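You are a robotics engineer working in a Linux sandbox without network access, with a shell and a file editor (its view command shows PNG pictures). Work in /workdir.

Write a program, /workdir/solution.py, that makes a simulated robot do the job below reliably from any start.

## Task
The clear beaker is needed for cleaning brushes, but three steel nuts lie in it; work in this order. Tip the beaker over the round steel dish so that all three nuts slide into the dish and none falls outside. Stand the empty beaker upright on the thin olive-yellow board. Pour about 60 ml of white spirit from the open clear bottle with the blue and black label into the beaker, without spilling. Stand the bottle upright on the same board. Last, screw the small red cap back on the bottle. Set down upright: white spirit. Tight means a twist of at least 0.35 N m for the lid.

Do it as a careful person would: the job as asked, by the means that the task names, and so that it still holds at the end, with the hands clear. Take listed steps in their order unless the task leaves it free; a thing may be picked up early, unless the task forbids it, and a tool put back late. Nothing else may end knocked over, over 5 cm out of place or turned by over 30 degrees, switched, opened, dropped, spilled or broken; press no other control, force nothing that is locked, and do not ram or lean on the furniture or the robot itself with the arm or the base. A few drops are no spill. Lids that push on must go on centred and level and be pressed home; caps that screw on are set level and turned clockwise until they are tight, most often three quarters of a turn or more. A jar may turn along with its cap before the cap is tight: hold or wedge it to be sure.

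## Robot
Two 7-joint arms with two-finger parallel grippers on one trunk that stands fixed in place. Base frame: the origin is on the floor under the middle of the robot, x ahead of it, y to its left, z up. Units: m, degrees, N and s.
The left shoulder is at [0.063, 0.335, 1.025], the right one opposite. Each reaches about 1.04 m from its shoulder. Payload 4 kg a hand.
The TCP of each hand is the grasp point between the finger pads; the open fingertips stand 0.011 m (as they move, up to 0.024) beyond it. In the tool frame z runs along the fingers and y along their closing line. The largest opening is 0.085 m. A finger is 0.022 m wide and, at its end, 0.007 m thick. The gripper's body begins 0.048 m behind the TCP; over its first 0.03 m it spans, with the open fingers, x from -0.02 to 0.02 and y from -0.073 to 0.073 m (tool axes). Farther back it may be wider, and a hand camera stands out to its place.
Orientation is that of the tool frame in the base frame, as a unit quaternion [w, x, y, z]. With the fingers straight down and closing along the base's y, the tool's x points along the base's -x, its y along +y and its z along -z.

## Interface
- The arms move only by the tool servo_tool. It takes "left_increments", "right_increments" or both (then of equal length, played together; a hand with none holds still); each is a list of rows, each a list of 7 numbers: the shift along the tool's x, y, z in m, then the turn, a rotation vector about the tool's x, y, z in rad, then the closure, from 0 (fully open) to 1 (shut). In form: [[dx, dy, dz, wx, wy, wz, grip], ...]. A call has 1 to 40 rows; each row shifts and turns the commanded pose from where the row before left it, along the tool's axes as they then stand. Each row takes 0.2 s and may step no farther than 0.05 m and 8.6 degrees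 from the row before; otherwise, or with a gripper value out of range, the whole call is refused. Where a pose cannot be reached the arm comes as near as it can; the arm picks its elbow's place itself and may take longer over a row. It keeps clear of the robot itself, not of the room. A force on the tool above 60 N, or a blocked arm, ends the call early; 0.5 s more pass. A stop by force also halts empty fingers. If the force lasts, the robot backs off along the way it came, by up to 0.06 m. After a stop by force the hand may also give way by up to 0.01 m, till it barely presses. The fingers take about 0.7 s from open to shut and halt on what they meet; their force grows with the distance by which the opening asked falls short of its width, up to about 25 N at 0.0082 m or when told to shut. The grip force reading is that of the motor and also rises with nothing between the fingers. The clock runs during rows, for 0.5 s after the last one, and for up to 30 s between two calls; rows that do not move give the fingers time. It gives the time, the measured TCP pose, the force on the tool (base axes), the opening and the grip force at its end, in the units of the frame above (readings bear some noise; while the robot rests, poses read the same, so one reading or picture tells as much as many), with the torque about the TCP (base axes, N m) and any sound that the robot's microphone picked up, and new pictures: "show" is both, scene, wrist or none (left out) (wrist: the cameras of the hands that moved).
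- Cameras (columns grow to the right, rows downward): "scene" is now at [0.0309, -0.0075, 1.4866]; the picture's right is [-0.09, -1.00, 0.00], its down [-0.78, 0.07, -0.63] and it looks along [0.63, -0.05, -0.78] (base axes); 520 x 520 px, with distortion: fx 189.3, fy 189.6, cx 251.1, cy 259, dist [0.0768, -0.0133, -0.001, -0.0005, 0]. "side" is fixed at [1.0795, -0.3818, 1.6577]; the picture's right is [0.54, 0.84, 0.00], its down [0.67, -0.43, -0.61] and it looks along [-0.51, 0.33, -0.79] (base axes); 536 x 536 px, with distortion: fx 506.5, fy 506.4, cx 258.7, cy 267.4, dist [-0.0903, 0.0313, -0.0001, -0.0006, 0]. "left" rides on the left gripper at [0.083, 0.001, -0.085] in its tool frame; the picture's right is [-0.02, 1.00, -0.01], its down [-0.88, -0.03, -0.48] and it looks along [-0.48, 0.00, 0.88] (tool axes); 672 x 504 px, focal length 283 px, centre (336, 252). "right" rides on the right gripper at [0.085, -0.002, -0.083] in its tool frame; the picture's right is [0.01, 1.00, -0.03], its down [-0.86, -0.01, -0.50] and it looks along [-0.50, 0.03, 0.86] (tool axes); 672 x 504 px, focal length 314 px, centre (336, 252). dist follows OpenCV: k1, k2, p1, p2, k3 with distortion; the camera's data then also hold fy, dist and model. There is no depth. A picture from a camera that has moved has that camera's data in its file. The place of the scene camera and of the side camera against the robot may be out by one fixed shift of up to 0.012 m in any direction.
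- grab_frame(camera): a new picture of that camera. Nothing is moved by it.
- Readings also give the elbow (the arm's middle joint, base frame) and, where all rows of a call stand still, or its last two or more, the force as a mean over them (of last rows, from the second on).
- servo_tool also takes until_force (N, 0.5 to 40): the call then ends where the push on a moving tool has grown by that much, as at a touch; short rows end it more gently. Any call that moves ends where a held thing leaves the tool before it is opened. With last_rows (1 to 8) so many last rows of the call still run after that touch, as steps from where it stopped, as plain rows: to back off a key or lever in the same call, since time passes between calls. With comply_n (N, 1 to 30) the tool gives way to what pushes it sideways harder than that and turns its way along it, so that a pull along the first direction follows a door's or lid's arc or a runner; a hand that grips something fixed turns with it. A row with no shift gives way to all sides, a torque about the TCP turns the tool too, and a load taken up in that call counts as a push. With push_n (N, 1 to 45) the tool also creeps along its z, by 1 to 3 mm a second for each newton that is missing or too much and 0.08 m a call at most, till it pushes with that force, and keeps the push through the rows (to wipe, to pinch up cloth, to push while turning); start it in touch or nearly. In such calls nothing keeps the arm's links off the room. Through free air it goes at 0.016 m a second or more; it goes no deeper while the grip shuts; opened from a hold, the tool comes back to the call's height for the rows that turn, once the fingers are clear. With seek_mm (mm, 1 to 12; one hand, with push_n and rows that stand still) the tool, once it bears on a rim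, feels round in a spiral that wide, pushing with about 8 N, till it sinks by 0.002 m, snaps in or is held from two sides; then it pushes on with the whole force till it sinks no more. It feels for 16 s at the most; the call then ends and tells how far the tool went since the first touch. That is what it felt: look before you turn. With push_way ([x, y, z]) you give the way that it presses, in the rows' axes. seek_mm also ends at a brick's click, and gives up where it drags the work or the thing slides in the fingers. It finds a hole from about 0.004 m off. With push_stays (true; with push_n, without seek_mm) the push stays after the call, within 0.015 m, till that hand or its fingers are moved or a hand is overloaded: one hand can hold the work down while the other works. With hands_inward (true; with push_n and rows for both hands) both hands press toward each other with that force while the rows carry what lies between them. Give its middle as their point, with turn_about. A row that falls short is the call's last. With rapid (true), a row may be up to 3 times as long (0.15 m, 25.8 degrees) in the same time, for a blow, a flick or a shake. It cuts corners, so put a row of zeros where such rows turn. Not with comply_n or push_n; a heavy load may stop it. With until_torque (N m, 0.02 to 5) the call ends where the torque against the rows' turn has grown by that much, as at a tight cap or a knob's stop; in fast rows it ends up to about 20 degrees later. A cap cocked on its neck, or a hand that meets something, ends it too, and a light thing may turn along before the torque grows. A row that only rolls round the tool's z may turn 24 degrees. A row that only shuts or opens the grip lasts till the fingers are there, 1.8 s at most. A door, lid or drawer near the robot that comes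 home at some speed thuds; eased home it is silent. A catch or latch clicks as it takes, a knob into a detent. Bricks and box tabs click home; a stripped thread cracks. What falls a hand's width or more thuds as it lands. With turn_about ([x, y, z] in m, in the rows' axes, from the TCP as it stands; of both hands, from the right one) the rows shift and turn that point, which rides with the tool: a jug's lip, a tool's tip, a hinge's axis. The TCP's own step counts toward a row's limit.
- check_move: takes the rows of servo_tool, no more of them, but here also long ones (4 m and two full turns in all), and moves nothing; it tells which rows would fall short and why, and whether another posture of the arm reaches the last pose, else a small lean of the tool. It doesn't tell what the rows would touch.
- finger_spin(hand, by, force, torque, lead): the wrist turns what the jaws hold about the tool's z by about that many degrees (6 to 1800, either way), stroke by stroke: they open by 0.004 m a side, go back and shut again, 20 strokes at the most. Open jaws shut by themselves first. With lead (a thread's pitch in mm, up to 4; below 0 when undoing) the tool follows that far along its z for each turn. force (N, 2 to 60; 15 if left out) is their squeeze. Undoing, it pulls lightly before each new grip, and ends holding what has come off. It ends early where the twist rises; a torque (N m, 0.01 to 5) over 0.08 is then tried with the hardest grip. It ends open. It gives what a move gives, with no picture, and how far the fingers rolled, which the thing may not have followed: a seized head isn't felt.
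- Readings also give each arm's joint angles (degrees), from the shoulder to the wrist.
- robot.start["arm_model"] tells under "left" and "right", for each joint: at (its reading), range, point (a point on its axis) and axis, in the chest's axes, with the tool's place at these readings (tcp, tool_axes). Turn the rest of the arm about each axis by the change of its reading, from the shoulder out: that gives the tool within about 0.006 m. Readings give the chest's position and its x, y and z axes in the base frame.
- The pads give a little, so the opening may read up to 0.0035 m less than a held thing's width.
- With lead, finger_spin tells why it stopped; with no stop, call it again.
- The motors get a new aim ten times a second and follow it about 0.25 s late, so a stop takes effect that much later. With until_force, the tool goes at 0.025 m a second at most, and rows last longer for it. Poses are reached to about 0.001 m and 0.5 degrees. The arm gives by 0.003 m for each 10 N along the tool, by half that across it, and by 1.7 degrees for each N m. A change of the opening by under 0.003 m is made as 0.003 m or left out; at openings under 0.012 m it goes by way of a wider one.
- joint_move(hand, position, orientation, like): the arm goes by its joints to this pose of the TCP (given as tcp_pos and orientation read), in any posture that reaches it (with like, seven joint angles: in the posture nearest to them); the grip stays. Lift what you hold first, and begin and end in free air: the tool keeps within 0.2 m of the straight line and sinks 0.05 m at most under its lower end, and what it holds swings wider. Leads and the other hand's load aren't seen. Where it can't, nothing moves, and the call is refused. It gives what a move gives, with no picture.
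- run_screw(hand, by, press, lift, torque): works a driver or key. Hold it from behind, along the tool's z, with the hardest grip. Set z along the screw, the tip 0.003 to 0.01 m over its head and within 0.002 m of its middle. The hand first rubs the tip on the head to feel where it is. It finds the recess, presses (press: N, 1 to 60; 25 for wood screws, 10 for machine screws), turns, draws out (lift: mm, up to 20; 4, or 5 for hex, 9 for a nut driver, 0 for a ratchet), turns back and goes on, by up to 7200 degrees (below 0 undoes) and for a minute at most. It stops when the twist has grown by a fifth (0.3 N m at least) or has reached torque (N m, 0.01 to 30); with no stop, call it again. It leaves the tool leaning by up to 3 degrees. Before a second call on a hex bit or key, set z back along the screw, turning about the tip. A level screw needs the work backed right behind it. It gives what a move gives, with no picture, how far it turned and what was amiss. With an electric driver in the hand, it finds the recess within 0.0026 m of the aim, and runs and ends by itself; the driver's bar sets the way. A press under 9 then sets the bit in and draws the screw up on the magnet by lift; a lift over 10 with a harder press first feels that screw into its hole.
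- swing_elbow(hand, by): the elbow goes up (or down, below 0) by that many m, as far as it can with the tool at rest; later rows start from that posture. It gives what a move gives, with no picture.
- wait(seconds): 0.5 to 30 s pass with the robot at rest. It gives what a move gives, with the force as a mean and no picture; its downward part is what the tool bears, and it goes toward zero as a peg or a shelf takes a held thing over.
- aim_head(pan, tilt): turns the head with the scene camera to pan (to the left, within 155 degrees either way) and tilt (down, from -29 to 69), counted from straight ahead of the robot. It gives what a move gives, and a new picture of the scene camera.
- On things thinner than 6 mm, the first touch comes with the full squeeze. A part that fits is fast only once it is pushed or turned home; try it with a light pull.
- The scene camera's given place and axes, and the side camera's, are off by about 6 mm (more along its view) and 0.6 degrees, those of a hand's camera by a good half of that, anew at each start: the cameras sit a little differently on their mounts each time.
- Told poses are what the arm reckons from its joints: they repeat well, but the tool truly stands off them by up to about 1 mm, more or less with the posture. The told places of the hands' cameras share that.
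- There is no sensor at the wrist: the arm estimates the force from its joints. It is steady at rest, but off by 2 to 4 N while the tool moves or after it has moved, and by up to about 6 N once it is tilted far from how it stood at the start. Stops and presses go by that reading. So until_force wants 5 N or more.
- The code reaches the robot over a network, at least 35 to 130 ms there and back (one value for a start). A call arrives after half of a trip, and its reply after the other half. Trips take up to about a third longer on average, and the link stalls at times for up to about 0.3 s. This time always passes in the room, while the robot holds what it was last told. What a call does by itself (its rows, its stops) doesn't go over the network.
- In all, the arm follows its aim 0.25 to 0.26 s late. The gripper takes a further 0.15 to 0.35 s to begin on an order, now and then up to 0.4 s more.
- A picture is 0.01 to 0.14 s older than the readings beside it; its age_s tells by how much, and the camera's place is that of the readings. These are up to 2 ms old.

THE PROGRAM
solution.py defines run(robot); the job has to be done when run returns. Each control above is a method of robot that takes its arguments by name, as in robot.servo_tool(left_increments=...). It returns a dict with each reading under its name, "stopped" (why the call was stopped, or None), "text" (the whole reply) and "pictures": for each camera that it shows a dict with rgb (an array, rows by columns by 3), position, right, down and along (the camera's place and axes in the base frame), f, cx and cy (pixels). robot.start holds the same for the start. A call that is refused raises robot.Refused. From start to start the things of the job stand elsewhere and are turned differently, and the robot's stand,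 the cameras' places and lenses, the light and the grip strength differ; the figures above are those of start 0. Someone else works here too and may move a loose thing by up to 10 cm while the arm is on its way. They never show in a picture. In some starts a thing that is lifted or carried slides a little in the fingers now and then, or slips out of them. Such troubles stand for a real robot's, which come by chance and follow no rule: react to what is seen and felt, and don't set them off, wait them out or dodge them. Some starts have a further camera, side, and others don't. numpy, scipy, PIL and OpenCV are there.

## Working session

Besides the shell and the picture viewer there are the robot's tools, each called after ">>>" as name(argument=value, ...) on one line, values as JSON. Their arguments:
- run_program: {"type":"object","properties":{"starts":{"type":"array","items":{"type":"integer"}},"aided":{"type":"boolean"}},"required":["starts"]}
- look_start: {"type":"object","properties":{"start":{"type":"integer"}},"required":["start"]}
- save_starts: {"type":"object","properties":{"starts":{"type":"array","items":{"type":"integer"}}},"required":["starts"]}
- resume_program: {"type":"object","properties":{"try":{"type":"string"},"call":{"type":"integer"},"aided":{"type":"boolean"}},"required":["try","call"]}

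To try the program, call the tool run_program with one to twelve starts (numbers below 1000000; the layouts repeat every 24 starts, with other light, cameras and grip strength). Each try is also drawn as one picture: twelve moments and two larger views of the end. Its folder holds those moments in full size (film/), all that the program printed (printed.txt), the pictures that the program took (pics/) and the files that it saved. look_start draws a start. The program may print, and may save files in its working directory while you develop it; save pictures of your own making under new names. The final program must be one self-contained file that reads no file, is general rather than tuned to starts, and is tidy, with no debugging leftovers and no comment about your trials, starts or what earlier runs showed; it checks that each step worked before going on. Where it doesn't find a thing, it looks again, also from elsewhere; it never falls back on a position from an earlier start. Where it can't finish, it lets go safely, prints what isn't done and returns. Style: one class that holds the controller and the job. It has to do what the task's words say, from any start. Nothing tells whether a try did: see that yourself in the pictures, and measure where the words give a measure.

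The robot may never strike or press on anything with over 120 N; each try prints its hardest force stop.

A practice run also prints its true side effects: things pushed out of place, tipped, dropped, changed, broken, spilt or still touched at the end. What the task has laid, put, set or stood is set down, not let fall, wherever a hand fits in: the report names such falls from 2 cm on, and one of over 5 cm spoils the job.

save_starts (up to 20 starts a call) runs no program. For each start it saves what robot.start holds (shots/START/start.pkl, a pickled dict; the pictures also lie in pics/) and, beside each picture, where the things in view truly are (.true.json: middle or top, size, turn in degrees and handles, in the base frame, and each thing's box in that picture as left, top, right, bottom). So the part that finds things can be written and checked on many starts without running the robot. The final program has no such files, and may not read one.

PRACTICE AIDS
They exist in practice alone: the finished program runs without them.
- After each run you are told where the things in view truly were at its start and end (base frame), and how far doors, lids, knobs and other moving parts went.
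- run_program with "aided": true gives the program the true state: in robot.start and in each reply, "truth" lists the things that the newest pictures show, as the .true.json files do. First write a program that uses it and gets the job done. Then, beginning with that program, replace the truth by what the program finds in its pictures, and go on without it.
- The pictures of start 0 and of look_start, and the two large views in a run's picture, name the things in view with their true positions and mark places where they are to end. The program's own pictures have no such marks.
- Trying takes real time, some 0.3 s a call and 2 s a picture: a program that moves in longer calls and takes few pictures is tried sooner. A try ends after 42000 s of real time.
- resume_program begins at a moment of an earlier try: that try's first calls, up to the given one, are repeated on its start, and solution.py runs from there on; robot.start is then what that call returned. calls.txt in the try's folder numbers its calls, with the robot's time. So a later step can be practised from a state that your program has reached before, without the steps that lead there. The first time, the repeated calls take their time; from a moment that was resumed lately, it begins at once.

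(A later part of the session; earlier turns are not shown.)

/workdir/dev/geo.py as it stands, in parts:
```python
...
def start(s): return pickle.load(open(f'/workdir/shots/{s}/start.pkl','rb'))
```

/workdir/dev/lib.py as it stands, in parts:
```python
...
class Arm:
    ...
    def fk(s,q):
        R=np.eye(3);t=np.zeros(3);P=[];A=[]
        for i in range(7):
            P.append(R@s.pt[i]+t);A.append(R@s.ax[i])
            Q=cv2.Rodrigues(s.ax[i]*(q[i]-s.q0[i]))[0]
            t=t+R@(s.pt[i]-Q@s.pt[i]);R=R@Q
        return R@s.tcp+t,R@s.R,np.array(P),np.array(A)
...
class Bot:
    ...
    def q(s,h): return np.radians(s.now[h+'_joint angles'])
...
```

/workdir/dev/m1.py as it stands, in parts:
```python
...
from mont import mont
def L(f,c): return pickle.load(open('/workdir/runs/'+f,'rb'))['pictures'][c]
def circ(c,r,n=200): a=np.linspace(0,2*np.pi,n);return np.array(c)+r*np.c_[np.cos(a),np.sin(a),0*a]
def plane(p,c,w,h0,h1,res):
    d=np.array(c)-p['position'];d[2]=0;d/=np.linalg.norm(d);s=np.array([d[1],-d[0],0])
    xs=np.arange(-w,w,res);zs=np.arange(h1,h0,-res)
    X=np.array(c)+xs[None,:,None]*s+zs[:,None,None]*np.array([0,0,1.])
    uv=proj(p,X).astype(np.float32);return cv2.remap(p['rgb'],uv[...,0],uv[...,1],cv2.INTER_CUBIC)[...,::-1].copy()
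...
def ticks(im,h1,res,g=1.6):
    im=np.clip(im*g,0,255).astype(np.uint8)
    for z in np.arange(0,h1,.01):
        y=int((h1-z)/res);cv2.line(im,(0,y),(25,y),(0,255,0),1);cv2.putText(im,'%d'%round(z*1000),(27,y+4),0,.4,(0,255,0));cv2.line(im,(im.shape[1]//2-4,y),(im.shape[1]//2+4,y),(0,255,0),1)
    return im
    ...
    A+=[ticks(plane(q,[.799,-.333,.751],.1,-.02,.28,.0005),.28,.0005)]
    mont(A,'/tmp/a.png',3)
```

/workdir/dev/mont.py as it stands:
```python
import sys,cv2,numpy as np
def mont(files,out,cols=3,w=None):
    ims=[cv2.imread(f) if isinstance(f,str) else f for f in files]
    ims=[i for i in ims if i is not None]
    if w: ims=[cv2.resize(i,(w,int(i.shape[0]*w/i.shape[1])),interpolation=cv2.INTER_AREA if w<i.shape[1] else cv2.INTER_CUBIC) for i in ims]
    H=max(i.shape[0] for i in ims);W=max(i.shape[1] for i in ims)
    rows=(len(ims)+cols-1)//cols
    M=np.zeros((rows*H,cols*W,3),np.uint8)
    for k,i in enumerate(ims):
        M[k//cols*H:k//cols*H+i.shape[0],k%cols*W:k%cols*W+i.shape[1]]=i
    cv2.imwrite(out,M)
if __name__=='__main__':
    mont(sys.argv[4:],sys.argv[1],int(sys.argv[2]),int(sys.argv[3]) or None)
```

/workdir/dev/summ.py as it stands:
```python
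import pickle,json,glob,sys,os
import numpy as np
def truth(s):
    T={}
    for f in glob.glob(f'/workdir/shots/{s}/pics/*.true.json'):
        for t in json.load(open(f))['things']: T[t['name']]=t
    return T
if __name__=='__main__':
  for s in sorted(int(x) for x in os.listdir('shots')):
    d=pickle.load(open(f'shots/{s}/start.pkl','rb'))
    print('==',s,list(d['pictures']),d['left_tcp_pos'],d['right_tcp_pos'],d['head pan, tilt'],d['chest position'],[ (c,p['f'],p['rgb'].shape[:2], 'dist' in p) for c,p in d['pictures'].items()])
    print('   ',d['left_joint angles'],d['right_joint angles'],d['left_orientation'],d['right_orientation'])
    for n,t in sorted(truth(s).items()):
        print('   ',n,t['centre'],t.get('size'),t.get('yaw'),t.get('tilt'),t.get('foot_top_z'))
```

>>> resume_program(try="009_start2", call=17, aided=true)

```text
start 2: the program ran to its end; ended at 128 s after 35 calls; force stops 0; side effects: white spirit is still touched; picture: runs/010_start2/film.png
truly, at the start (base frame, m): lab beaker middle [0.665, 0.081, 0.8], turned 76.0 degrees; steel parts dish middle [0.633, 0.302, 0.774], turned 74.0 degrees; painted hardboard offcut middle [0.611, -0.109, 0.755], turned -67.0 degrees; white spirit bottle middle [0.731, -0.397, 0.874], turned 146.0 degrees
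truly, at the end (base frame, m): lab beaker middle [0.665, 0.081, 0.8], turned 76.0 degrees; steel parts dish middle [0.633, 0.302, 0.774], turned 74.0 degrees; painted hardboard offcut middle [0.611, -0.109, 0.755], turned -67.0 degrees; white spirit bottle middle [0.553, -0.13, 0.879], turned -20.0 degrees; lid middle [0.556, -0.131, 0.993], turned 147.0 degrees; drill plug middle [0.91, -0.092, 0.868], turned -91.0 degrees; extractor switch middle [0.84, 0.1, 1.042], turned to -0.0 degrees (shut 0.0, open 50.0); extractor plug middle [0.905, -0.311, 0.868], turned -91.0 degrees; extractor cord middle [0.947, -0.242, 0.765]
truly, parts that move: filter door turns from 0 (shut) to 110 (open) degrees: 0 at the start, 0 to 0 on the way, 0 at the end; extractor switch turns from 0 (shut) to 50 (open) degrees: -0 at the start, -0 to -0 on the way, -0 at the end; extractor fan turns from 0 (shut) to 360 (open) degrees: 0 at the start, 0 to 0 on the way, 0 at the end
z 0.03 L -0.23 0.0473  [([0.558, -0.132, 0.993], 118.0, 0)] -159.0
shut [0.5578, -0.1318, 1.0107] [-0.8, -0.1, 1.5] Tz 0.07 L -0.18 0.0344  [([0.558, -0.132, 0.993], 118.0, 0)] -159.0
turn2 [0.5581, -0.1321, 1.0103] [-1.2, -0.5, 2.2] Tz 0.03 L -0.2 0.0344  [([0.558, -0.132, 0.993], 78.0, 0)] -160.0
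turn2 [0.5579, -0.132, 1.0099] [-1.2, -0.6, 3.6] Tz 0.07 L -0.23 0.0344  [([0.557, -0.132, 0.993], 38.0, 0)] -160.0
open [0.558, -0.1321, 1.0099] [-1.5, -0.5, 3.5] Tz 0.06 L -0.19 0.0473  [([0.558, -0.132, 0.993], 38.0, 0)] -160.0
shut [0.558, -0.1317, 1.0106] [-0.5, 0.1, 3.1] Tz 0.0 L -0.13 0.0339  [([0.558, -0.132, 0.993], 38.0, 0)] -160.0
turn3 [0.5579, -0.1316, 1.0103] [-3.2, 1.2, 2.0] Tz 0.56 L -0.71 0.0339  [([0.557, -0.132, 0.992], -1.0, 0)] -172.0
turn3 [0.5577, -0.1321, 1.0104] [-1.3, 0.3, 3.5] Tz 0.49 L -0.59 0.0339  [([0.557, -0.132, 0.992], -41.0, 0)] 152.0
open [0.5577, -0.1322, 1.0104] [-0.8, -1.0, 2.7] Tz 0.02 L -0.41 0.0468  [([0.556, -0.131, 0.992], -41.0, 0)] 153.0
shut [0.5577, -0.132, 1.0106] [-0.5, 0.2, 3.4] Tz 0.1 L -0.27 0.0339  [([0.557, -0.132, 0.992], -41.0, 1)] 153.0
turn4 [0.5568, -0.1319, 1.0107] [-5.6, 0.3, 3.1] Tz 0.34 L -0.41 0.0339  [([0.557, -0.132, 0.992], -80.0, 0)] 114.0
turn4 [0.5568, -0.1319, 1.0108] [-4.5, -0.5, 1.3] Tz 0.49 L -0.72 0.0339  [([0.557, -0.132, 0.993], -118.0, 1)] 75.0
open [0.5577, -0.1319, 1.0101] [-2.7, -2.0, 2.2] Tz -0.05 L -0.16 0.0468  [([0.556, -0.131, 0.992], -117.0, 1)] 76.0
shut [0.5576, -0.132, 1.0103] [-0.5, -0.5, 4.5] Tz 0.12 L -0.26 0.0344  [([0.557, -0.132, 0.993], -117.0, 1)] 76.0
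turn5 [0.5573, -0.132, 1.0104] [-3.8, -2.3, 2.9] Tz 0.59 L -0.99 0.0344  [([0.557, -0.132, 0.993], -155.0, 1)] 38.0
turn5 [0.5571, -0.1321, 1.0109] [-2.7, -1.2, 1.3] Tz 0.48 L -0.59 0.0344  [([0.557, -0.132, 0.993], 166.0, 2)] -1.0
open [0.5576, -0.1318, 1.011] [-1.8, -1.5, 1.1] Tz 0.01 L -0.2 0.0473  [([0.555, -0.131, 0.993], 166.0, 2)] -1.0
shut [0.5573, -0.1322, 1.0105] [-1.2, -0.1, 3.1] Tz -0.03 L -0.1 0.0339  [([0.556, -0.133, 0.993], 166.0, 2)] -1.0
STOPPED  stopped in row 4 (right hand): the torque grew by the amount asked; the commanded pose is now the measured one
turn6 [0.5576, -0.1322, 1.0105] [-2.5, -3.4, 3.2] Tz -0.09 L -0.3 0.0339  [([0.557, -0.133, 0.993], 147.0, 2)] -19.0
rest [0.5577, -0.1318, 1.0105] [-1.8, -3.6, 3.2] Tz -0.04 L -0.35 0.0339  [([0.557, -0.132, 0.993], 147.0, 2)] -19.0
open [0.5577, -0.1318, 1.0105] [-2.2, -3.0, 2.7] Tz 0.01 L -0.34 0.0473  [([0.556, -0.131, 0.993], 147.0, 2)] -20.0
```

>>> resume_program(try="009_start17", call=17, aided=true)

```text
start 17: the program ran to its end; ended at 125 s after 35 calls; force stops 0; side effects: white spirit is still touched; picture: runs/011_start17/film.png
truly, at the start (base frame, m): lab beaker middle [0.613, 0.01, 0.811], turned -105.0 degrees; steel parts dish middle [0.695, 0.306, 0.784], turned -114.0 degrees; steel nut middle [0.628, 0.004, 0.771], turned -105.0 degrees; painted hardboard offcut middle [0.775, -0.183, 0.765], turned 162.0 degrees; white spirit bottle middle [0.798, -0.416, 0.885], turned 56.0 degrees
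truly, at the end (base frame, m): lab beaker middle [0.613, 0.01, 0.811], turned -105.0 degrees; steel parts dish middle [0.695, 0.306, 0.784], turned -114.0 degrees; steel nut middle [0.628, 0.004, 0.771], turned -105.0 degrees; painted hardboard offcut middle [0.775, -0.183, 0.765], turned 162.0 degrees; white spirit bottle middle [0.759, -0.236, 0.889], turned -105.0 degrees; lid middle [0.76, -0.237, 1.003], turned -85.0 degrees; extractor plug middle [0.973, -0.316, 0.878], turned -91.0 degrees; drill plug middle [0.976, -0.096, 0.878], turned -91.0 degrees; extractor cord middle [1.014, -0.247, 0.776]; extractor switch middle [0.905, 0.095, 1.053], turned to -0.0 degrees (shut 0.0, open 50.0); filter cartridge middle [1.143, -0.19, 0.808], turned -95.0 degrees
truly, parts that move: extractor switch turns from 0 (shut) to 50 (open) degrees: -0 at the start, -0 to -0 on the way, -0 at the end; extractor fan turns from 0 (shut) to 360 (open) degrees: 0 at the start, 0 to 0 on the way, 0 at the end
 -157.0, 0)] 73.0
open [0.7589, -0.2384, 1.0215] [3.6, 0.7, 0.7] Tz -0.02 L -0.06 0.0474  [([0.76, -0.238, 1.004], -157.0, 0)] 73.0
shut [0.7591, -0.2387, 1.0213] [1.8, 0.6, 0.4] Tz 0.22 L 0.0 0.034  [([0.76, -0.237, 1.004], -157.0, 0)] 74.0
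turn2 [0.759, -0.2391, 1.0211] [3.0, 3.3, 1.4] Tz 0.02 L 0.0 0.034  [([0.76, -0.238, 1.004], 163.0, 0)] 74.0
turn2 [0.7588, -0.2379, 1.0209] [1.1, 1.3, 2.3] Tz 0.05 L -0.05 0.034  [([0.76, -0.238, 1.003], 123.0, 0)] 74.0
open [0.7589, -0.2387, 1.0222] [1.1, 1.2, 2.5] Tz 0.03 L 0.02 0.0474  [([0.76, -0.237, 1.003], 123.0, 0)] 74.0
shut [0.7591, -0.2391, 1.0212] [3.9, 0.7, 0.1] Tz 0.28 L 0.04 0.034  [([0.76, -0.237, 1.003], 123.0, 0)] 74.0
turn3 [0.7593, -0.2385, 1.0212] [2.3, 1.9, 0.7] Tz 0.74 L -0.56 0.034  [([0.761, -0.238, 1.003], 86.0, 1)] 67.0
turn3 [0.7594, -0.2374, 1.022] [1.7, 0.5, 2.3] Tz 0.52 L -0.37 0.034  [([0.76, -0.238, 1.003], 48.0, 1)] 29.0
open [0.759, -0.2387, 1.0219] [2.6, 1.6, 1.8] Tz -0.14 L 0.04 0.0474  [([0.76, -0.237, 1.003], 49.0, 1)] 29.0
shut [0.7587, -0.2387, 1.0215] [3.6, -0.2, 0.6] Tz 0.47 L 0.03 0.0344  [([0.76, -0.237, 1.003], 49.0, 1)] 29.0
turn4 [0.7587, -0.2386, 1.0216] [2.4, 3.5, 0.5] Tz 0.24 L -0.33 0.034  [([0.759, -0.238, 1.003], 15.0, 1)] -4.0
turn4 [0.7595, -0.2379, 1.0216] [2.3, 3.3, 2.7] Tz 0.43 L -0.72 0.0344  [([0.76, -0.238, 1.003], -23.0, 1)] -42.0
open [0.7592, -0.2386, 1.0215] [2.1, 3.7, 4.6] Tz -0.23 L 0.0 0.0474  [([0.76, -0.237, 1.003], -21.0, 0)] -41.0
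shut [0.7587, -0.2383, 1.0212] [2.2, 1.1, 0.8] Tz 0.35 L -0.01 0.0344  [([0.76, -0.237, 1.003], -21.0, 0)] -41.0
turn5 [0.759, -0.2382, 1.0211] [1.8, 0.8, -0.6] Tz 0.85 L -0.78 0.0344  [([0.759, -0.238, 1.003], -54.0, 0)] -74.0
turn5 [0.7591, -0.2377, 1.0219] [3.9, 2.7, 3.4] Tz 0.46 L -0.4 0.034  [([0.761, -0.239, 1.003], -81.0, 1)] -101.0
open [0.7588, -0.239, 1.0212] [4.7, 3.0, 2.3] Tz -0.4 L 0.02 0.0474  [([0.761, -0.238, 1.003], -80.0, 1)] -100.0
shut [0.7591, -0.2388, 1.0211] [0.7, 0.0, -0.5] Tz 0.23 L -0.12 0.0344  [([0.76, -0.237, 1.003], -80.0, 1)] -100.0
STOPPED  stopped in row 3 (right hand): the torque grew by the amount asked; the commanded pose is now the measured one
turn6 [0.7588, -0.2393, 1.0215] [1.4, 0.5, -0.1] Tz -0.03 L 0.08 0.0344  [([0.76, -0.238, 1.003], -84.0, 1)] -104.0
rest [0.7592, -0.2388, 1.0215] [2.3, 0.9, -0.3] Tz 0.08 L 0.05 0.0344  [([0.76, -0.238, 1.003], -84.0, 1)] -105.0
open [0.7593, -0.2389, 1.0217] [2.6, 0.2, -0.1] Tz 0.32 L -0.24 0.0474  [([0.76, -0.237, 1.003], -85.0, 1)] -105.0
```

```bash
cd /workdir; for d in runs/010* runs/011*; do head -22 $d/printed.txt | cut -c1-170; done
```

```text
near [0.5576, -0.1324, 1.0344] [-1.3, 0.7, 4.1] Tz 0.17 L -0.35 0.0344  [([0.558, -0.132, 1.019], -82.0, 0)] -157.0
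STOPPED  stopped in row 16 (right hand): the force on the tool changed by as much as was asked; the commanded pose now lies on the row's line, as far along as the tool go
on [0.5578, -0.1327, 1.0106] [-1.0, -0.4, 3.6] Tz 0.01 L -0.29 0.0344  [([0.558, -0.132, 0.995], -82.0, 0)] -159.0
turn0 [0.5579, -0.1323, 1.0102] [-0.9, -0.9, 3.1] Tz 0.06 L -0.32 0.0344  [([0.558, -0.132, 0.995], -122.0, 0)] -159.0
turn0 [0.5574, -0.1319, 1.0097] [0.1, 0.4, 0.0] Tz 0.12 L -0.16 0.0344  [([0.558, -0.132, 0.994], -162.0, 0)] -159.0
open [0.5573, -0.1322, 1.0109] [-2.3, -0.6, 2.6] Tz 0.02 L -0.15 0.0473  [([0.558, -0.132, 0.994], -162.0, 0)] -159.0
shut [0.5578, -0.1323, 1.0107] [-1.5, -0.5, 1.0] Tz 0.03 L -0.19 0.0344  [([0.558, -0.132, 0.994], -162.0, 0)] -159.0
turn1 [0.5581, -0.1323, 1.0103] [-0.8, -0.8, 3.4] Tz 0.04 L -0.18 0.0344  [([0.558, -0.132, 0.994], 158.0, 0)] -159.0
turn1 [0.5581, -0.1323, 1.0099] [-1.6, -1.1, 2.1] Tz 0.04 L -0.22 0.0344  [([0.558, -0.132, 0.993], 119.0, 0)] -159.0
open [0.5581, -0.1323, 1.0108] [-0.4, 1.8, 2.8] Tz 0.03 L -0.23 0.0473  [([0.558, -0.132, 0.993], 118.0, 0)] -159.0
shut [0.5578, -0.1318, 1.0107] [-0.8, -0.1, 1.5] Tz 0.07 L -0.18 0.0344  [([0.558, -0.132, 0.993], 118.0, 0)] -159.0
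turn2 [0.5581, -0.1321, 1.0103] [-1.2, -0.5, 2.2] Tz 0.03 L -0.2 0.0344  [([0.558, -0.132, 0.993], 78.0, 0)] -160.0
turn2 [0.5579, -0.132, 1.0099] [-1.2, -0.6, 3.6] Tz 0.07 L -0.23 0.0344  [([0.557, -0.132, 0.993], 38.0, 0)] -160.0
open [0.558, -0.1321, 1.0099] [-1.5, -0.5, 3.5] Tz 0.06 L -0.19 0.0473  [([0.558, -0.132, 0.993], 38.0, 0)] -160.0
shut [0.558, -0.1317, 1.0106] [-0.5, 0.1, 3.1] Tz 0.0 L -0.13 0.0339  [([0.558, -0.132, 0.993], 38.0, 0)] -160.0
turn3 [0.5579, -0.1316, 1.0103] [-3.2, 1.2, 2.0] Tz 0.56 L -0.71 0.0339  [([0.557, -0.132, 0.992], -1.0, 0)] -172.0
turn3 [0.5577, -0.1321, 1.0104] [-1.3, 0.3, 3.5] Tz 0.49 L -0.59 0.0339  [([0.557, -0.132, 0.992], -41.0, 0)] 152.0
open [0.5577, -0.1322, 1.0104] [-0.8, -1.0, 2.7] Tz 0.02 L -0.41 0.0468  [([0.556, -0.131, 0.992], -41.0, 0)] 153.0
shut [0.5577, -0.132, 1.0106] [-0.5, 0.2, 3.4] Tz 0.1 L -0.27 0.0339  [([0.557, -0.132, 0.992], -41.0, 1)] 153.0
turn4 [0.5568, -0.1319, 1.0107] [-5.6, 0.3, 3.1] Tz 0.34 L -0.41 0.0339  [([0.557, -0.132, 0.992], -80.0, 0)] 114.0
turn4 [0.5568, -0.1319, 1.0108] [-4.5, -0.5, 1.3] Tz 0.49 L -0.72 0.0339  [([0.557, -0.132, 0.993], -118.0, 1)] 75.0
open [0.5577, -0.1319, 1.0101] [-2.7, -2.0, 2.2] Tz -0.05 L -0.16 0.0468  [([0.556, -0.131, 0.992], -117.0, 1)] 76.0
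near [0.7585, -0.2395, 1.0445] [0.3, 1.2, -0.4] Tz 0.2 L 0.06 0.034  [([0.759, -0.239, 1.029], 3.0, 0)] 73.0
STOPPED  stopped in row 15 (right hand): the force on the tool changed by as much as was asked; the commanded pose now lies on the row's line, as far along as the tool go
on [0.7596, -0.2383, 1.0214] [3.3, 1.9, 1.5] Tz 0.24 L 0.05 0.034  [([0.76, -0.237, 1.006], 3.0, 0)] 73.0
turn0 [0.7588, -0.2389, 1.0211] [1.8, 3.3, -0.9] Tz 0.09 L 0.02 0.034  [([0.76, -0.239, 1.006], -37.0, 0)] 73.0
turn0 [0.7587, -0.2378, 1.021] [2.2, 4.0, 1.5] Tz -0.01 L 0.16 0.034  [([0.76, -0.238, 1.005], -77.0, 0)] 73.0
open [0.759, -0.2386, 1.0217] [2.2, 2.4, 2.0] Tz -0.11 L 0.02 0.0474  [([0.76, -0.237, 1.005], -77.0, 0)] 73.0
shut [0.759, -0.2389, 1.0211] [3.5, 2.2, 0.0] Tz 0.15 L 0.0 0.034  [([0.76, -0.237, 1.005], -77.0, 0)] 73.0
turn1 [0.7594, -0.2391, 1.021] [1.8, 2.1, 0.6] Tz 0.1 L -0.1 0.034  [([0.761, -0.239, 1.005], -117.0, 0)] 73.0
turn1 [0.7588, -0.2382, 1.0206] [3.1, 1.7, 0.8] Tz -0.05 L -0.03 0.034  [([0.76, -0.239, 1.004], -157.0, 0)] 73.0
open [0.7589, -0.2384, 1.0215] [3.6, 0.7, 0.7] Tz -0.02 L -0.06 0.0474  [([0.76, -0.238, 1.004], -157.0, 0)] 73.0
shut [0.7591, -0.2387, 1.0213] [1.8, 0.6, 0.4] Tz 0.22 L 0.0 0.034  [([0.76, -0.237, 1.004], -157.0, 0)] 74.0
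turn2 [0.759, -0.2391, 1.0211] [3.0, 3.3, 1.4] Tz 0.02 L 0.0 0.034  [([0.76, -0.238, 1.004], 163.0, 0)] 74.0
turn2 [0.7588, -0.2379, 1.0209] [1.1, 1.3, 2.3] Tz 0.05 L -0.05 0.034  [([0.76, -0.238, 1.003], 123.0, 0)] 74.0
open [0.7589, -0.2387, 1.0222] [1.1, 1.2, 2.5] Tz 0.03 L 0.02 0.0474  [([0.76, -0.237, 1.003], 123.0, 0)] 74.0
shut [0.7591, -0.2391, 1.0212] [3.9, 0.7, 0.1] Tz 0.28 L 0.04 0.034  [([0.76, -0.237, 1.003], 123.0, 0)] 74.0
turn3 [0.7593, -0.2385, 1.0212] [2.3, 1.9, 0.7] Tz 0.74 L -0.56 0.034  [([0.761, -0.238, 1.003], 86.0, 1)] 67.0
turn3 [0.7594, -0.2374, 1.022] [1.7, 0.5, 2.3] Tz 0.52 L -0.37 0.034  [([0.76, -0.238, 1.003], 48.0, 1)] 29.0
open [0.759, -0.2387, 1.0219] [2.6, 1.6, 1.8] Tz -0.14 L 0.04 0.0474  [([0.76, -0.237, 1.003], 49.0, 1)] 29.0
shut [0.7587, -0.2387, 1.0215] [3.6, -0.2, 0.6] Tz 0.47 L 0.03 0.0344  [([0.76, -0.237, 1.003], 49.0, 1)] 29.0
turn4 [0.7587, -0.2386, 1.0216] [2.4, 3.5, 0.5] Tz 0.24 L -0.33 0.034  [([0.759, -0.238, 1.003], 15.0, 1)] -4.0
turn4 [0.7595, -0.2379, 1.0216] [2.3, 3.3, 2.7] Tz 0.43 L -0.72 0.0344  [([0.76, -0.238, 1.003], -23.0, 1)] -42.0
open [0.7592, -0.2386, 1.0215] [2.1, 3.7, 4.6] Tz -0.23 L 0.0 0.0474  [([0.76, -0.237, 1.003], -21.0, 0)] -41.0
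```

```bash
cd /workdir
python3 - <<'E'
import sys,os
sys.path.insert(0,'dev')
from m1 import *
from summ import truth
A=[]
for s in sorted(int(x) for x in os.listdir('shots')):
    t=truth(s)['white spirit bottle'];c=t['centre'][:2]+[t['foot_top_z'][0]];q=start(s)['pictures']['side']
    im=plane(q,c,.07,.08,.25,.0006);im=ticks(im,.25,.0006,110/im.mean())
    d=q['position']-c-[0,0,.15]
    cv2.putText(im,'%d el%d'%(s,np.degrees(np.arcsin(d[2]/np.linalg.norm(d)))),(120,15),0,.5,(0,255,255));A.append(im)
mont(A,'/tmp/a.png',7)
Z=[0,.005,.15,.16,.17,.18,.19,.2,.21,.217,.243];Rr=np.array([.033,.038,.038,.036,.033,.029,.0245,.02,.016,.014,.0125])-.001
g=np.mgrid[-.04:.04:.001,-.04:.04:.001,.003:.243:.001].reshape(3,-1).T+.0005
g=g[np.hypot(g[:,0],g[:,1])<np.interp(g[:,2],Z,Rr)]
for h in np.arange(.09,.2,.01):
    V=(g[:,2]<h).sum()/1000
    th=np.arange(20,100,.5);cap=np.array([((g[:,2]-.243)*np.cos(np.radians(t))-(g[:,0]-.0115)*np.sin(np.radians(t))<0).sum()/1000 for t in th])
    print('level %.2f V %d onset %.1f  minus60 %.1f'%(h,V,np.interp(-V,-cap,th),np.interp(60-V,-cap,th)))
E
```

```text
level 0.09 V 373 onset 85.9  minus60 87.6
level 0.10 V 416 onset 84.7  minus60 86.4
level 0.11 V 460 onset 83.5  minus60 85.2
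level 0.12 V 503 onset 82.2  minus60 84.0
level 0.13 V 546 onset 80.9  minus60 82.7
level 0.14 V 589 onset 79.5  minus60 81.4
level 0.15 V 632 onset 77.9  minus60 80.1
level 0.16 V 672 onset 76.0  minus60 78.7
level 0.17 V 708 onset 73.4  minus60 77.2
level 0.18 V 736 onset 70.6  minus60 75.7
level 0.19 V 757 onset 67.6  minus60 74.3
level 0.20 V 771 onset 64.7  minus60 73.2
```

View /tmp/a.png

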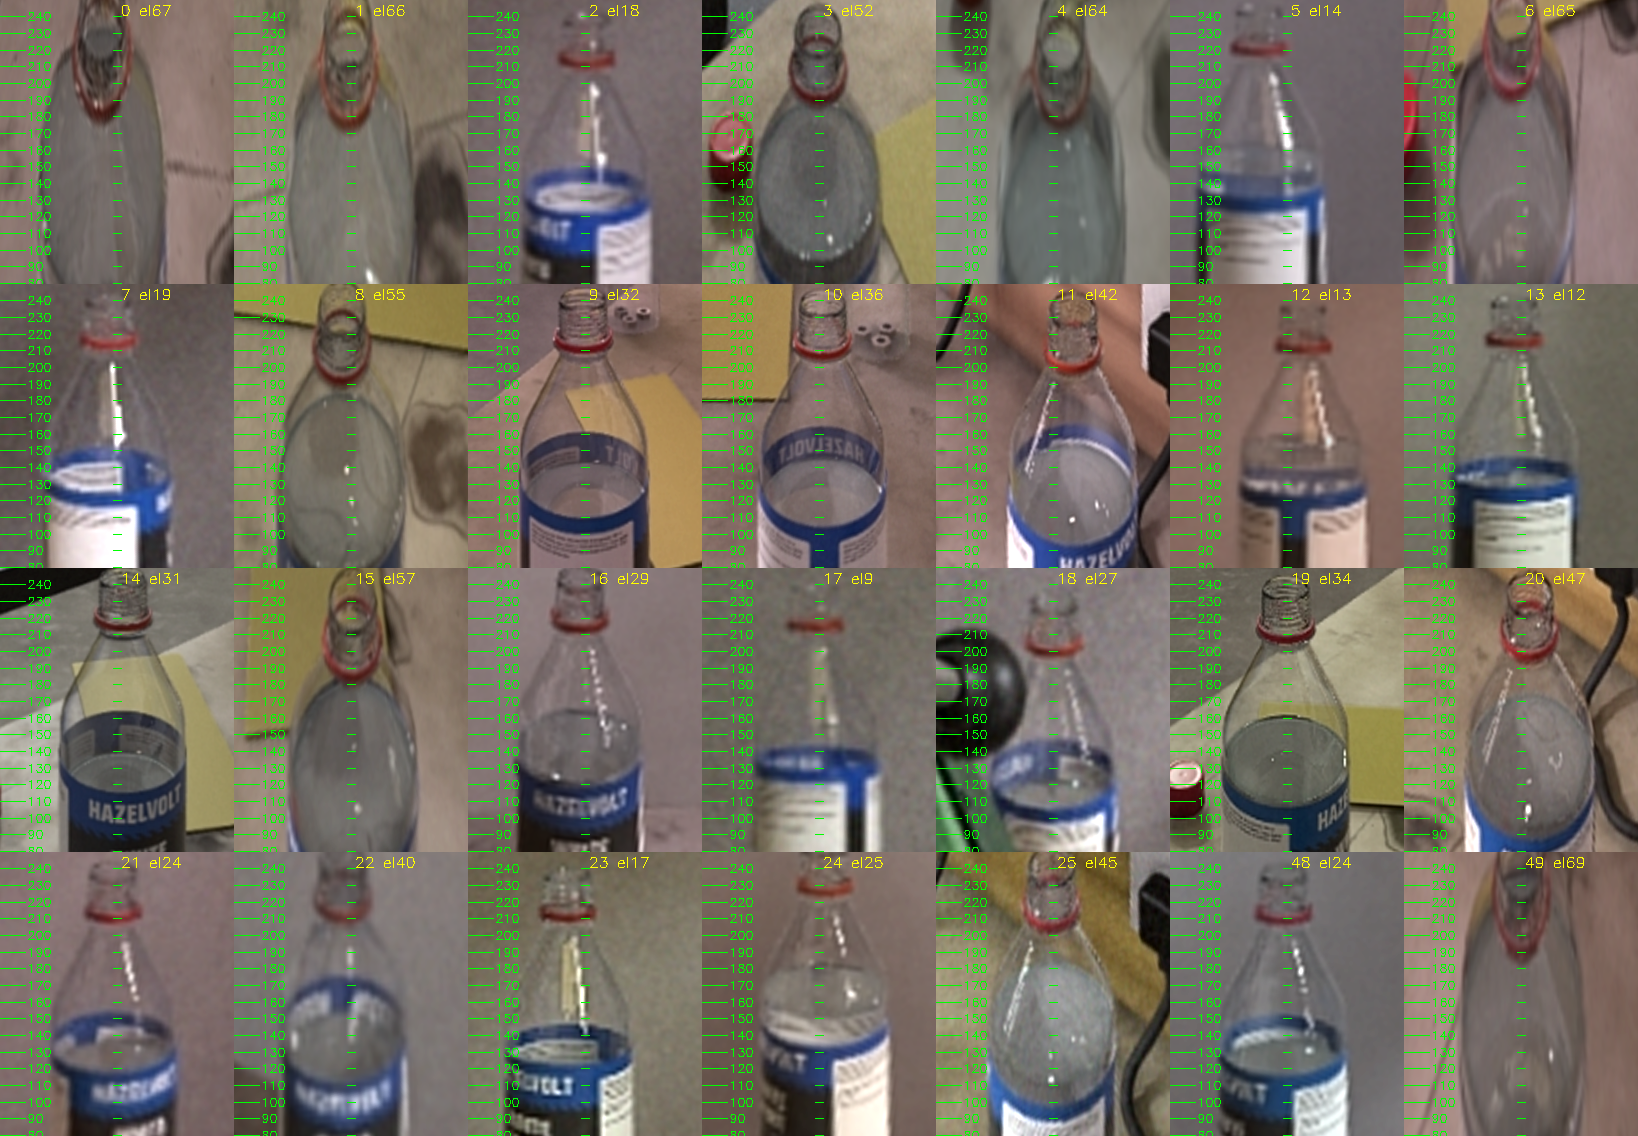

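```bash
cd /workdir; mkdir -p src
cat > src/a_head.py <<'E'
"""Empty a beaker into a dish, fill it with 60 ml of white spirit and cap the bottle.

The left hand handles the beaker, watches the pour and steadies the bottle; the right hand
pours and screws the cap on. All places come from the two hand cameras. Lengths are in metres,
angles in degrees. A pose is a 4 x 4 matrix in the base frame; a thing's own frame lies in the
middle of its foot, with z along its axis.
"""
from itertools import product
from types import SimpleNamespace

import cv2
import numpy as np
from scipy.ndimage import gaussian_filter1d
from scipy.optimize import least_squares
from scipy.spatial.transform import Rotation, Slerp

HANDS = ("left", "right")
OTHER = {"left": "right", "right": "left"}
UP = np.array([0.0, 0.0, 1.0])

RADIUS = {"beaker": 0.0355, "dish": 0.074, "bottle": 0.038, "cap": 0.0175}
HEIGHT = {"beaker": 0.095, "dish": 0.042, "bottle": 0.243, "cap": 0.022}
BOARD_THICKNESS = 0.004
MOUTH_RADIUS = 0.0125

JAW_SPAN = 0.085
STAND_OFF = 0.07

# Spheres (x, y, z, radius) round the wrist, knuckles, fingers and cameras, in the tool frame.
HAND_SPHERES = np.array(
    [[0, 0, z, 0.044] for z in (-0.11, -0.15, -0.19, -0.23, -0.27)]
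    + [[0, 0, -0.31, 0.055], [0.088, 0, -0.093, 0.025], [-0.048, 0, -0.095, 0.026]]
    + [[x, side * y, z, r] for side in (-1, 1) for x, y, z, r in (
        (0, 0.053, -0.068, 0.023), (0, 0.055, -0.04, 0.021), (0, 0.047, -0.018, 0.012),
        (0, 0.045, 0.002, 0.011), (0.065, 0.028, -0.15, 0.022))])
# The same for the things that are carried, in their own frames.
LOAD_SPHERES = {
    name: np.array([[(r - 0.004) * np.cos(a), (r - 0.004) * np.sin(a), z, 0.004]
                    for z, r in rings for a in np.arange(12) * np.pi / 6])
    for name, rings in {
        "beaker": [(z, 0.037) for z in (0.004, 0.026, 0.048, 0.07, 0.091)],
        "bottle": [(0.004, 0.038), (0.05, 0.038), (0.1, 0.038), (0.155, 0.038), (0.18, 0.029),
                   (0.2, 0.02), (0.222, 0.0175), (0.239, 0.014)],
        "cap": [(0.004, 0.0175)]}.items()}


def unit(vector):
    return vector / np.linalg.norm(vector, axis=-1, keepdims=True)


def heading(angle):
    """Level unit vector(s) at this azimuth."""
    angle = np.radians(angle)
    return np.stack([np.cos(angle), np.sin(angle), np.zeros_like(angle)], axis=-1)


def azimuth(vector):
    return np.degrees(np.arctan2(vector[..., 1], vector[..., 0]))


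def turn(axis, angle):
    return Rotation.from_rotvec(np.asarray(axis) * angle, degrees=True).as_matrix()


def frame(position, rotation=np.eye(3)):
    pose = np.eye(4)
    pose[:3, :3], pose[:3, 3] = rotation, position
    return pose


def shifted(pose, shift):
    return frame(shift) @ pose


def turned(pose, point, axis, angle):
    """The pose after a turn about an axis through a point."""
    return frame(point, turn(axis, angle)) @ frame(-point) @ pose


def aim(yaw, pitch):
    """Tool orientation with the camera on top, pointing to yaw and down by pitch."""
    level = np.array([[0.0, 0.0, 1.0], [0.0, -1.0, 0.0], [1.0, 0.0, 0.0]])
    return turn(UP, yaw) @ turn([0, 1, 0], pitch) @ level


def backed(pose, distance, rise=0.0):
    """The pose drawn back level from where the fingers point, and raised."""
    return shifted(pose, rise * UP - distance * heading(azimuth(pose[:3, 1]) + 90))


def carried(pose, points):
    """Points given in the frame(s) of a pose, in the base frame."""
    return points @ np.swapaxes(pose[..., :3, :3], -1, -2) + pose[..., None, :3, 3]


def gap(first, second):
    """Distance and angle between two poses."""
    cosine = (np.sum(first[:3, :3] * second[:3, :3]) - 1) / 2
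    return (np.linalg.norm(first[:3, 3] - second[:3, 3]),
            np.degrees(np.arccos(np.clip(cosine, -1, 1))))


def mileage(way, step, swing):
    """Steps of at most this length and angle that it takes to get to each pose of a way."""
    legs = [max(np.max(np.divide(gap(a, b), (step, swing))), 1e-6) for a, b in zip(way, way[1:])]
    return np.concatenate([[0.0], np.cumsum(legs)])


def between(way, marks, at):
    """Poses interpolated along a way whose own poses lie at the given marks."""
    way, at = np.asarray(way), np.clip(at, marks[0], marks[-1])
    poses = np.tile(np.eye(4), (len(at), 1, 1))
    poses[:, :3, :3] = Slerp(marks, Rotation.from_matrix(way[:, :3, :3]))(at).as_matrix()
    for axis in range(3):
        poses[:, axis, 3] = np.interp(at, marks, way[:, axis, 3])
    return poses


def dense(way):
    marks = mileage(way, 0.015, 8)
    return between(way, marks, np.linspace(0, marks[-1], int(marks[-1]) + 2))
E
cat > src/c_ctrl.py <<'E'


class Job:
    """The arms' controller, the perception and the steps of the job.

    A thing that isn't found raises LookupError, a move or grip that fails RuntimeError.
    """

    def __init__(self, robot):
        self.robot = robot
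        self.now = robot.start
        model = robot.start["arm_model"]
        joints = np.array(model["left"]["point"] + [model["left"]["tcp"]])
        self.links = np.linalg.norm(np.diff(joints[1::2], axis=0), axis=1)
        chest = np.array(robot.start["chest position"])
        self.shoulder = {hand: chest + model[hand]["point"][1] for hand in HANDS}
        self.sense = {hand: -np.sign(model[hand]["axis"][0][2]) for hand in HANDS}
        self.goal = {hand: self.pose(hand) for hand in HANDS}
        self.opening = dict.fromkeys(HANDS, JAW_SPAN)
        self.load = dict.fromkeys(HANDS)
        self.mount_error = {hand: np.zeros(6) for hand in HANDS}
        self.bench = None
        self.back = None
        self.board = None
        self.at = {}

    # ---------------------------------------------------------------- controller

    def pose(self, hand):
        w, x, y, z = self.now[f"{hand}_orientation"]
        return frame(self.now[f"{hand}_tcp_pos"], Rotation.from_quat([x, y, z, w]).as_matrix())

    def rows(self, hand, poses):
        """Rows of servo_tool that lead from the commanded pose through these poses."""
        poses = np.concatenate([[self.goal[hand]], poses])
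        steps = np.linalg.inv(poses[:-1]) @ poses[1:]
        closure = np.full(len(steps), np.clip(1 - self.opening[hand] / JAW_SPAN, 0, 1))
        turns = Rotation.from_matrix(steps[:, :3, :3]).as_rotvec()
        return np.column_stack([steps[:, :3, 3], turns, closure]).tolist()

    def servo(self, hand, poses, **options):
        """One call with a row for each pose. Tells whether it ran to its end."""
        options[f"{hand}_increments"] = self.rows(hand, poses)
        self.now = self.robot.servo_tool(**options)
        short = any("out of reach" in key for key in self.now)
        self.goal[hand] = self.pose(hand) if short or self.now["stopped"] else poses[-1]
        if short and gap(self.goal[hand], poses[-1])[0] > 0.008:
            raise RuntimeError(f"the {hand} arm cannot reach far enough")
        return not self.now["stopped"]

    def move(self, hand, way, step=0.025, swing=6.0):
        """Follow a way through free air, starting and stopping gently."""
        way = [self.goal[hand], *way]
        marks = mileage(way, step, swing)
        ends = np.linspace(0, marks[-1], int(marks[-1] // 38) + 2)
        for begin, end in zip(ends, ends[1:]):
            count = int(np.ceil(end - begin)) + 2
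            rank = np.arange(1, count + 1)
            progress = np.cumsum(np.minimum(3, np.minimum(rank, rank[::-1])))
            at = begin + (end - begin) * progress / progress[-1]
            if not self.servo(hand, between(way, marks, at)):
                raise RuntimeError(self.now["stopped"])

    def settle(self, hand, pose):
        """Go the last few millimetres to a pose and take out the remaining error."""
        self.move(hand, [pose], step=0.012)
        distance, angle = gap(self.pose(hand), pose)
        if distance > 0.0012 or angle > 0.8:
            self.goal[hand] = self.pose(hand)
            self.move(hand, [pose], step=0.012)

    def swing_to(self, hand, pose):
        """Go to a pose by the joints, which also unwinds the arm."""
        x, y, z, w = Rotation.from_matrix(pose[:3, :3]).as_quat().tolist()
        try:
            self.now = self.robot.joint_move(
                hand=hand, position=pose[:3, 3].tolist(), orientation=[w, x, y, z],
                like=self.posture(hand, pose[None])[0][0].tolist())
        except self.robot.Refused:
            self.move(hand, [pose])
        self.goal[hand] = self.pose(hand) if self.now["stopped"] else pose
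        if self.now["stopped"]:
            raise RuntimeError(self.now["stopped"])

    def lower(self, hand, depth, force=6.0):
        """Go down until something bears the hand or its load. Tells whether something did."""
        drops = np.arange(0.002, depth + 0.001, 0.002)
        poses = [shifted(self.goal[hand], -drop * UP) for drop in drops]
        return not self.servo(hand, poses, until_force=force)

    def jaws(self, hand, opening):
        """Ask for an opening; gives the opening and the grip force that result."""
        self.opening[hand] = opening
        self.servo(hand, [self.goal[hand]] * 3)
        return self.now[f"{hand}_grip_width"], self.now[f"{hand}_grip_force"]

    def squeeze(self, hand, force):
        """Close on the thin-walled bottle in small steps, to about this grip force."""
        size = 2 * RADIUS["bottle"]
        width, felt = self.jaws(hand, min(self.opening[hand], size - 0.0075))
        while felt < force - 2.5 and width > size - 0.0095:
            more = np.clip((force - felt) / 2000, 0.0031, 0.005)
            width, felt = self.jaws(hand, self.opening[hand] - more)
        if felt < 6:
            raise RuntimeError("the bottle is not between the fingers")

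    def pinch(self, hand, name, opening):
        width, felt = self.jaws(hand, opening)
        if abs(width - 2 * RADIUS[name]) > 0.005 or felt < 6:
            raise RuntimeError(f"the {name} is not between the fingers")

    # ---------------------------------------------------------------- planning

    def posture(self, hand, poses):
        """Elbow-up joint angles for these poses, and the wrist's distance from the shoulder."""
        upper, fore, tool = self.links
        wrist = poses[:, :3, 3] - tool * poses[:, :3, 2] - self.shoulder[hand]
        reach = np.linalg.norm(wrist, axis=1)
        bend = np.arccos(np.clip((reach**2 - upper**2 - fore**2) / (2 * upper * fore), -1, 1))
        lean = (np.arccos(wrist[:, 2] / reach)
                - np.arctan2(fore * np.sin(bend), upper + fore * np.cos(bend)))
        pan = np.radians(azimuth(wrist))
        forearm = Rotation.from_euler("ZYZ", np.c_[pan, lean + bend, np.full(len(pan), np.pi)])
        rest = forearm.inv().as_matrix() @ poses[:, :3, :3]
        side = np.where(rest[:, 0, 2] < 0, -1, 1)
        roll = np.arctan2(side * rest[:, 1, 2], side * rest[:, 0, 2])
        flex = -side * np.arccos(np.clip(rest[:, 2, 2], -1, 1))
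        spin = np.arctan2(side * rest[:, 2, 1], -side * rest[:, 2, 0])
        sense = self.sense[hand]
        joints = np.c_[-sense * pan, lean, 0 * pan, bend, sense * roll, flex, sense * spin]
        return np.degrees(joints), reach

    def forward(self, hand, joints):
        """Tool poses for rows of joint angles, good to about two centimetres."""
        sense = self.sense[hand]
        joints = joints * [-sense, 1, sense, 1, sense, 1, sense]
        rotation, position = Rotation.identity(), self.shoulder[hand]
        for index, length in enumerate(self.links):
            rotation *= Rotation.from_euler("ZY", joints[:, 2 * index:2 * index + 2], degrees=True)
            position = position + rotation.apply(length * UP)
        rotation *= Rotation.from_euler("Z", joints[:, 6:] + 180, degrees=True)
        return np.array([frame(*pair) for pair in zip(position, rotation.as_matrix())])

    def body(self, hand, load):
        """Spheres round a hand and its load, in the tool frame."""
        spheres = HAND_SPHERES.copy()
        if load is None:
            return spheres
        own = LOAD_SPHERES[load.name]
        return np.vstack([spheres, np.c_[carried(load.seat, own[:, :3]), own[:, 3]]])

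    def crowding(self, hand, poses, load=None, ignore=()):
        """How far the hand and its load come too near to things, at the worst of these poses."""
        spheres = self.body(hand, load)
        points, radii = carried(poses, spheres[:, :3]), spheres[:, 3]
        height = points[..., 2] - radii - self.bench
        normal, limit = self.back
        lacks = [0.016 - height[:, :len(HAND_SPHERES)].min(), 0.005 - height.min(),
                 0.02 - (limit - points @ normal - radii).min()]
        for name, foot in self.at.items():
            if name not in ignore:
                out = np.linalg.norm(points[..., :2] - foot[:2], axis=-1) - RADIUS[name]
                over = points[..., 2] - foot[2] - HEIGHT[name]
                distance = (np.hypot(np.maximum(out, 0), np.maximum(over, 0))
                            + np.minimum(np.maximum(out, over), 0))
                lacks.append(0.02 - (distance - radii).min())
        others = self.body(OTHER[hand], self.load[OTHER[hand]])
        centres = carried(self.goal[OTHER[hand]], others[:, :3])
        apart = np.linalg.norm(points[:, :, None] - centres, axis=-1)
        lacks.append(0.03 - (apart - radii[:, None] - others[:, 3]).min())
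        return np.sum((np.maximum(lacks, 0) / 0.01) ** 2)

    def strain(self, hand, poses):
        """How near the arm comes to its joints' ends or to a straight wrist at these poses."""
        joints, reach = self.posture(hand, poses)
        flex = np.abs(joints[:, 5])
        lacks = [(0.29 - reach.min()) / 0.015, (reach.max() - 0.69) / 0.015,
                 (flex.max() - 103) / 5, (22 - flex.min()) / 20]
        return np.sum(np.maximum(lacks, 0) ** 2)

    def cost(self, hand, way, load=None, ignore=()):
        poses = np.asarray(way)
        return self.strain(hand, poses) + self.crowding(hand, poses, load, ignore)

    def bearing(self, hand, point):
        return azimuth(point - self.shoulder[hand])

    def travel(self, hand, pose):
        """Go to a pose by the joints, rising first and coming down last as far as is needed."""
        start, load = self.goal[hand], self.load[hand]
        now = np.array(self.now[f"{hand}_joint angles"])

        def price(rises):
            first, last = shifted(start, rises[0] * UP), shifted(pose, rises[1] * UP)
            arc = self.forward(hand, np.linspace(now, self.posture(hand, last[None])[0][0], 16))
            arc[:, :3, 3] += np.linspace((first - arc[0])[:3, 3], (last - arc[-1])[:3, 3], 16)
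            ends = np.concatenate([dense([start, first]), dense([last, pose])])
            return (self.strain(hand, ends) + 2 * self.crowding(hand, arc, load)
                    + self.crowding(hand, ends, load) + 2 * sum(rises))

        before, after = min(product((0, 0.05, 0.12, 0.2, 0.3), repeat=2), key=price)
        if before:
            self.move(hand, [shifted(start, before * UP)])
        self.swing_to(hand, shifted(pose, after * UP))
        if after:
            self.move(hand, [pose])

    def route(self, hand, start, end):
        """The best way and its cost for carrying the hand's load upright between two poses."""
        outward = heading(self.bearing(hand, (start + end)[:3, 3] / 2))
        share = np.linspace(0, 1, 13)
        plans = []
        for rise, bulge in product((0, 0.02, 0.05, 0.11), (0, 0.04, -0.04, 0.09, -0.09, -0.14)):
            middle = between([start, end], [0, 1], share)
            middle[:, :3, 3] += bulge * np.sin(np.pi * share)[:, None] * outward
            if rise:
                floor = min(start[2, 3], end[2, 3]) + rise
                middle[:, 2, 3] = np.maximum(middle[:, 2, 3], floor)
            way = [start, *middle, end]
            price = self.cost(hand, dense(way), self.load[hand]) + 6 * rise + 2 * abs(bulge)
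            plans.append((price, way))
        return min(plans, key=lambda plan: plan[0])

    def side_grasp(self, hand, name, foot, styles):
        """The best grasp from the side on a thing, among these (height, pitch) styles."""
        plans = []
        for (rank, (height, pitch)), skew in product(enumerate(styles), range(-60, 61, 10)):
            grasp = frame(foot + height * UP, aim(self.bearing(hand, foot) + skew, pitch))
            way = [grasp, backed(grasp, STAND_OFF / 2), backed(grasp, STAND_OFF),
                   self.overlook(grasp)]
            price = self.cost(hand, way, ignore=[name]) + (skew / 60) ** 2 + 0.3 * rank
            plans.append((price, grasp))
        return min(plans, key=lambda plan: plan[0])[1]

    @staticmethod
    def overlook(grasp):
        """A pose behind and above a side grasp, from which the camera sees the whole thing."""
        pose = backed(grasp, STAND_OFF + 0.03, 0.11)
        return turned(pose, pose[:3, 3], pose[:3, 1], -12)

    def tilted(self, hand, lip, rim, tilt, side, facing):
        """Tool pose that holds the load tilted, with the lowest point of its rim at lip.

        The load leans to the azimuth side, counted from where the fingers point while it is
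        upright; its mouth ends up facing the azimuth facing.
        """
        load = self.load[hand]
        own = azimuth(np.linalg.inv(load.seat)[:3, 2]) + side
        rotation = turn(UP, facing) @ turn([0, 1, 0], tilt) @ turn(UP, -own)
        edge = HEIGHT[load.name] * UP + rim * heading(own)
        return frame(lip, rotation) @ frame(-edge) @ np.linalg.inv(load.seat)

    def reachable(self, hand, way):
        """Ask the robot whether the arm can follow a way from where it is."""
        way = [self.goal[hand], *way]
        marks = mileage(way, 0.03, 10)
        rows = self.rows(hand, between(way, marks, np.linspace(0, marks[-1], 41)[1:]))
        reply = self.robot.check_move(**{f"{hand}_increments": rows})
        return not any("would fall short" in key for key in reply)
E
cat > dev/t_kin.py <<'E'
import sys,pickle,os
sys.path.insert(0,'/workdir/dev')
exec(open('/workdir/src/a_head.py').read()+open('/workdir/src/c_ctrl.py').read())
from lib import Arm
d=pickle.load(open('/workdir/shots/0/start.pkl','rb'))
J=Job(SimpleNamespace(start=d));print(J.links,J.shoulder,J.sense)
rng=np.random.default_rng(0)
for h in HANDS:
    A=Arm(d['arm_model'][h],np.array(d['chest position']))
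    for i in range(4):
        q=rng.uniform([-60,0,-60,30,-80,-100,-150],[60,70,60,130,80,100,150])
        p,R,_,_=A.fk(np.radians(q));F=J.forward(h,q[None])[0]
        q2=J.posture(h,F[None])[0]
        print(h,np.round(gap(frame(p,R),F),3),np.round(gap(J.forward(h,q2)[0],F),4),q.round(),q2.round())
E
python3 dev/t_kin.py
```

```text
[0.4208 0.3144 0.3095] {'left': array([0.063 , 0.3346, 1.0248]), 'right': array([ 0.065 , -0.3276,  1.0248])} {'left': np.float64(1.0), 'right': np.float64(-1.0)}
left [0.012 0.012] [0. 0.] [ 16.  19. -55.  32.  50.  83.  32.] [[40. 15. -0. 32. 17. 77. 41.]]
left [0.01  0.009] [0. 0.] [  28.   38.   52.  112.  -80.   71. -140.] [[  -8.   28.    0.  112.  -62.   45. -151.]]
left [0.009 0.005] [0. 0.] [  28.   12.   44.   84.  -32.  -15. -142.] [[  -7.   10.    0.   84.  -46.  -21. -119.]]
left [0.004 0.013] [0. 0.] [-45.  47.  18.  92. -19.  99. 144.] [[-56.  46.   0.  92. -12.  97. 134.]]
right [0.004 0.004] [0. 0.] [ 22.  46.  23.  69. -58.  44.   8.] [[ 11.  44.   0.  69. -37.  36.  -4.]]
right [0.01  0.004] [0. 0.] [-23.  34.  47. 123. -23.  14. -53.] [[ -56.   26.   -0.  123.   57.   24. -131.]]
right [0.008 0.005] [0. 0.] [  11.   24.  -13.  119.  -44.   25. -125.] [[  21.   23.    0.  119.  -52.   29. -117.]]
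right [0.01  0.008] [0. 0.] [  40.   55.  -31.  118.  -71.  -33. -105.] [[  62.   50.    0.  118.  -47.  -11. -139.]]
```

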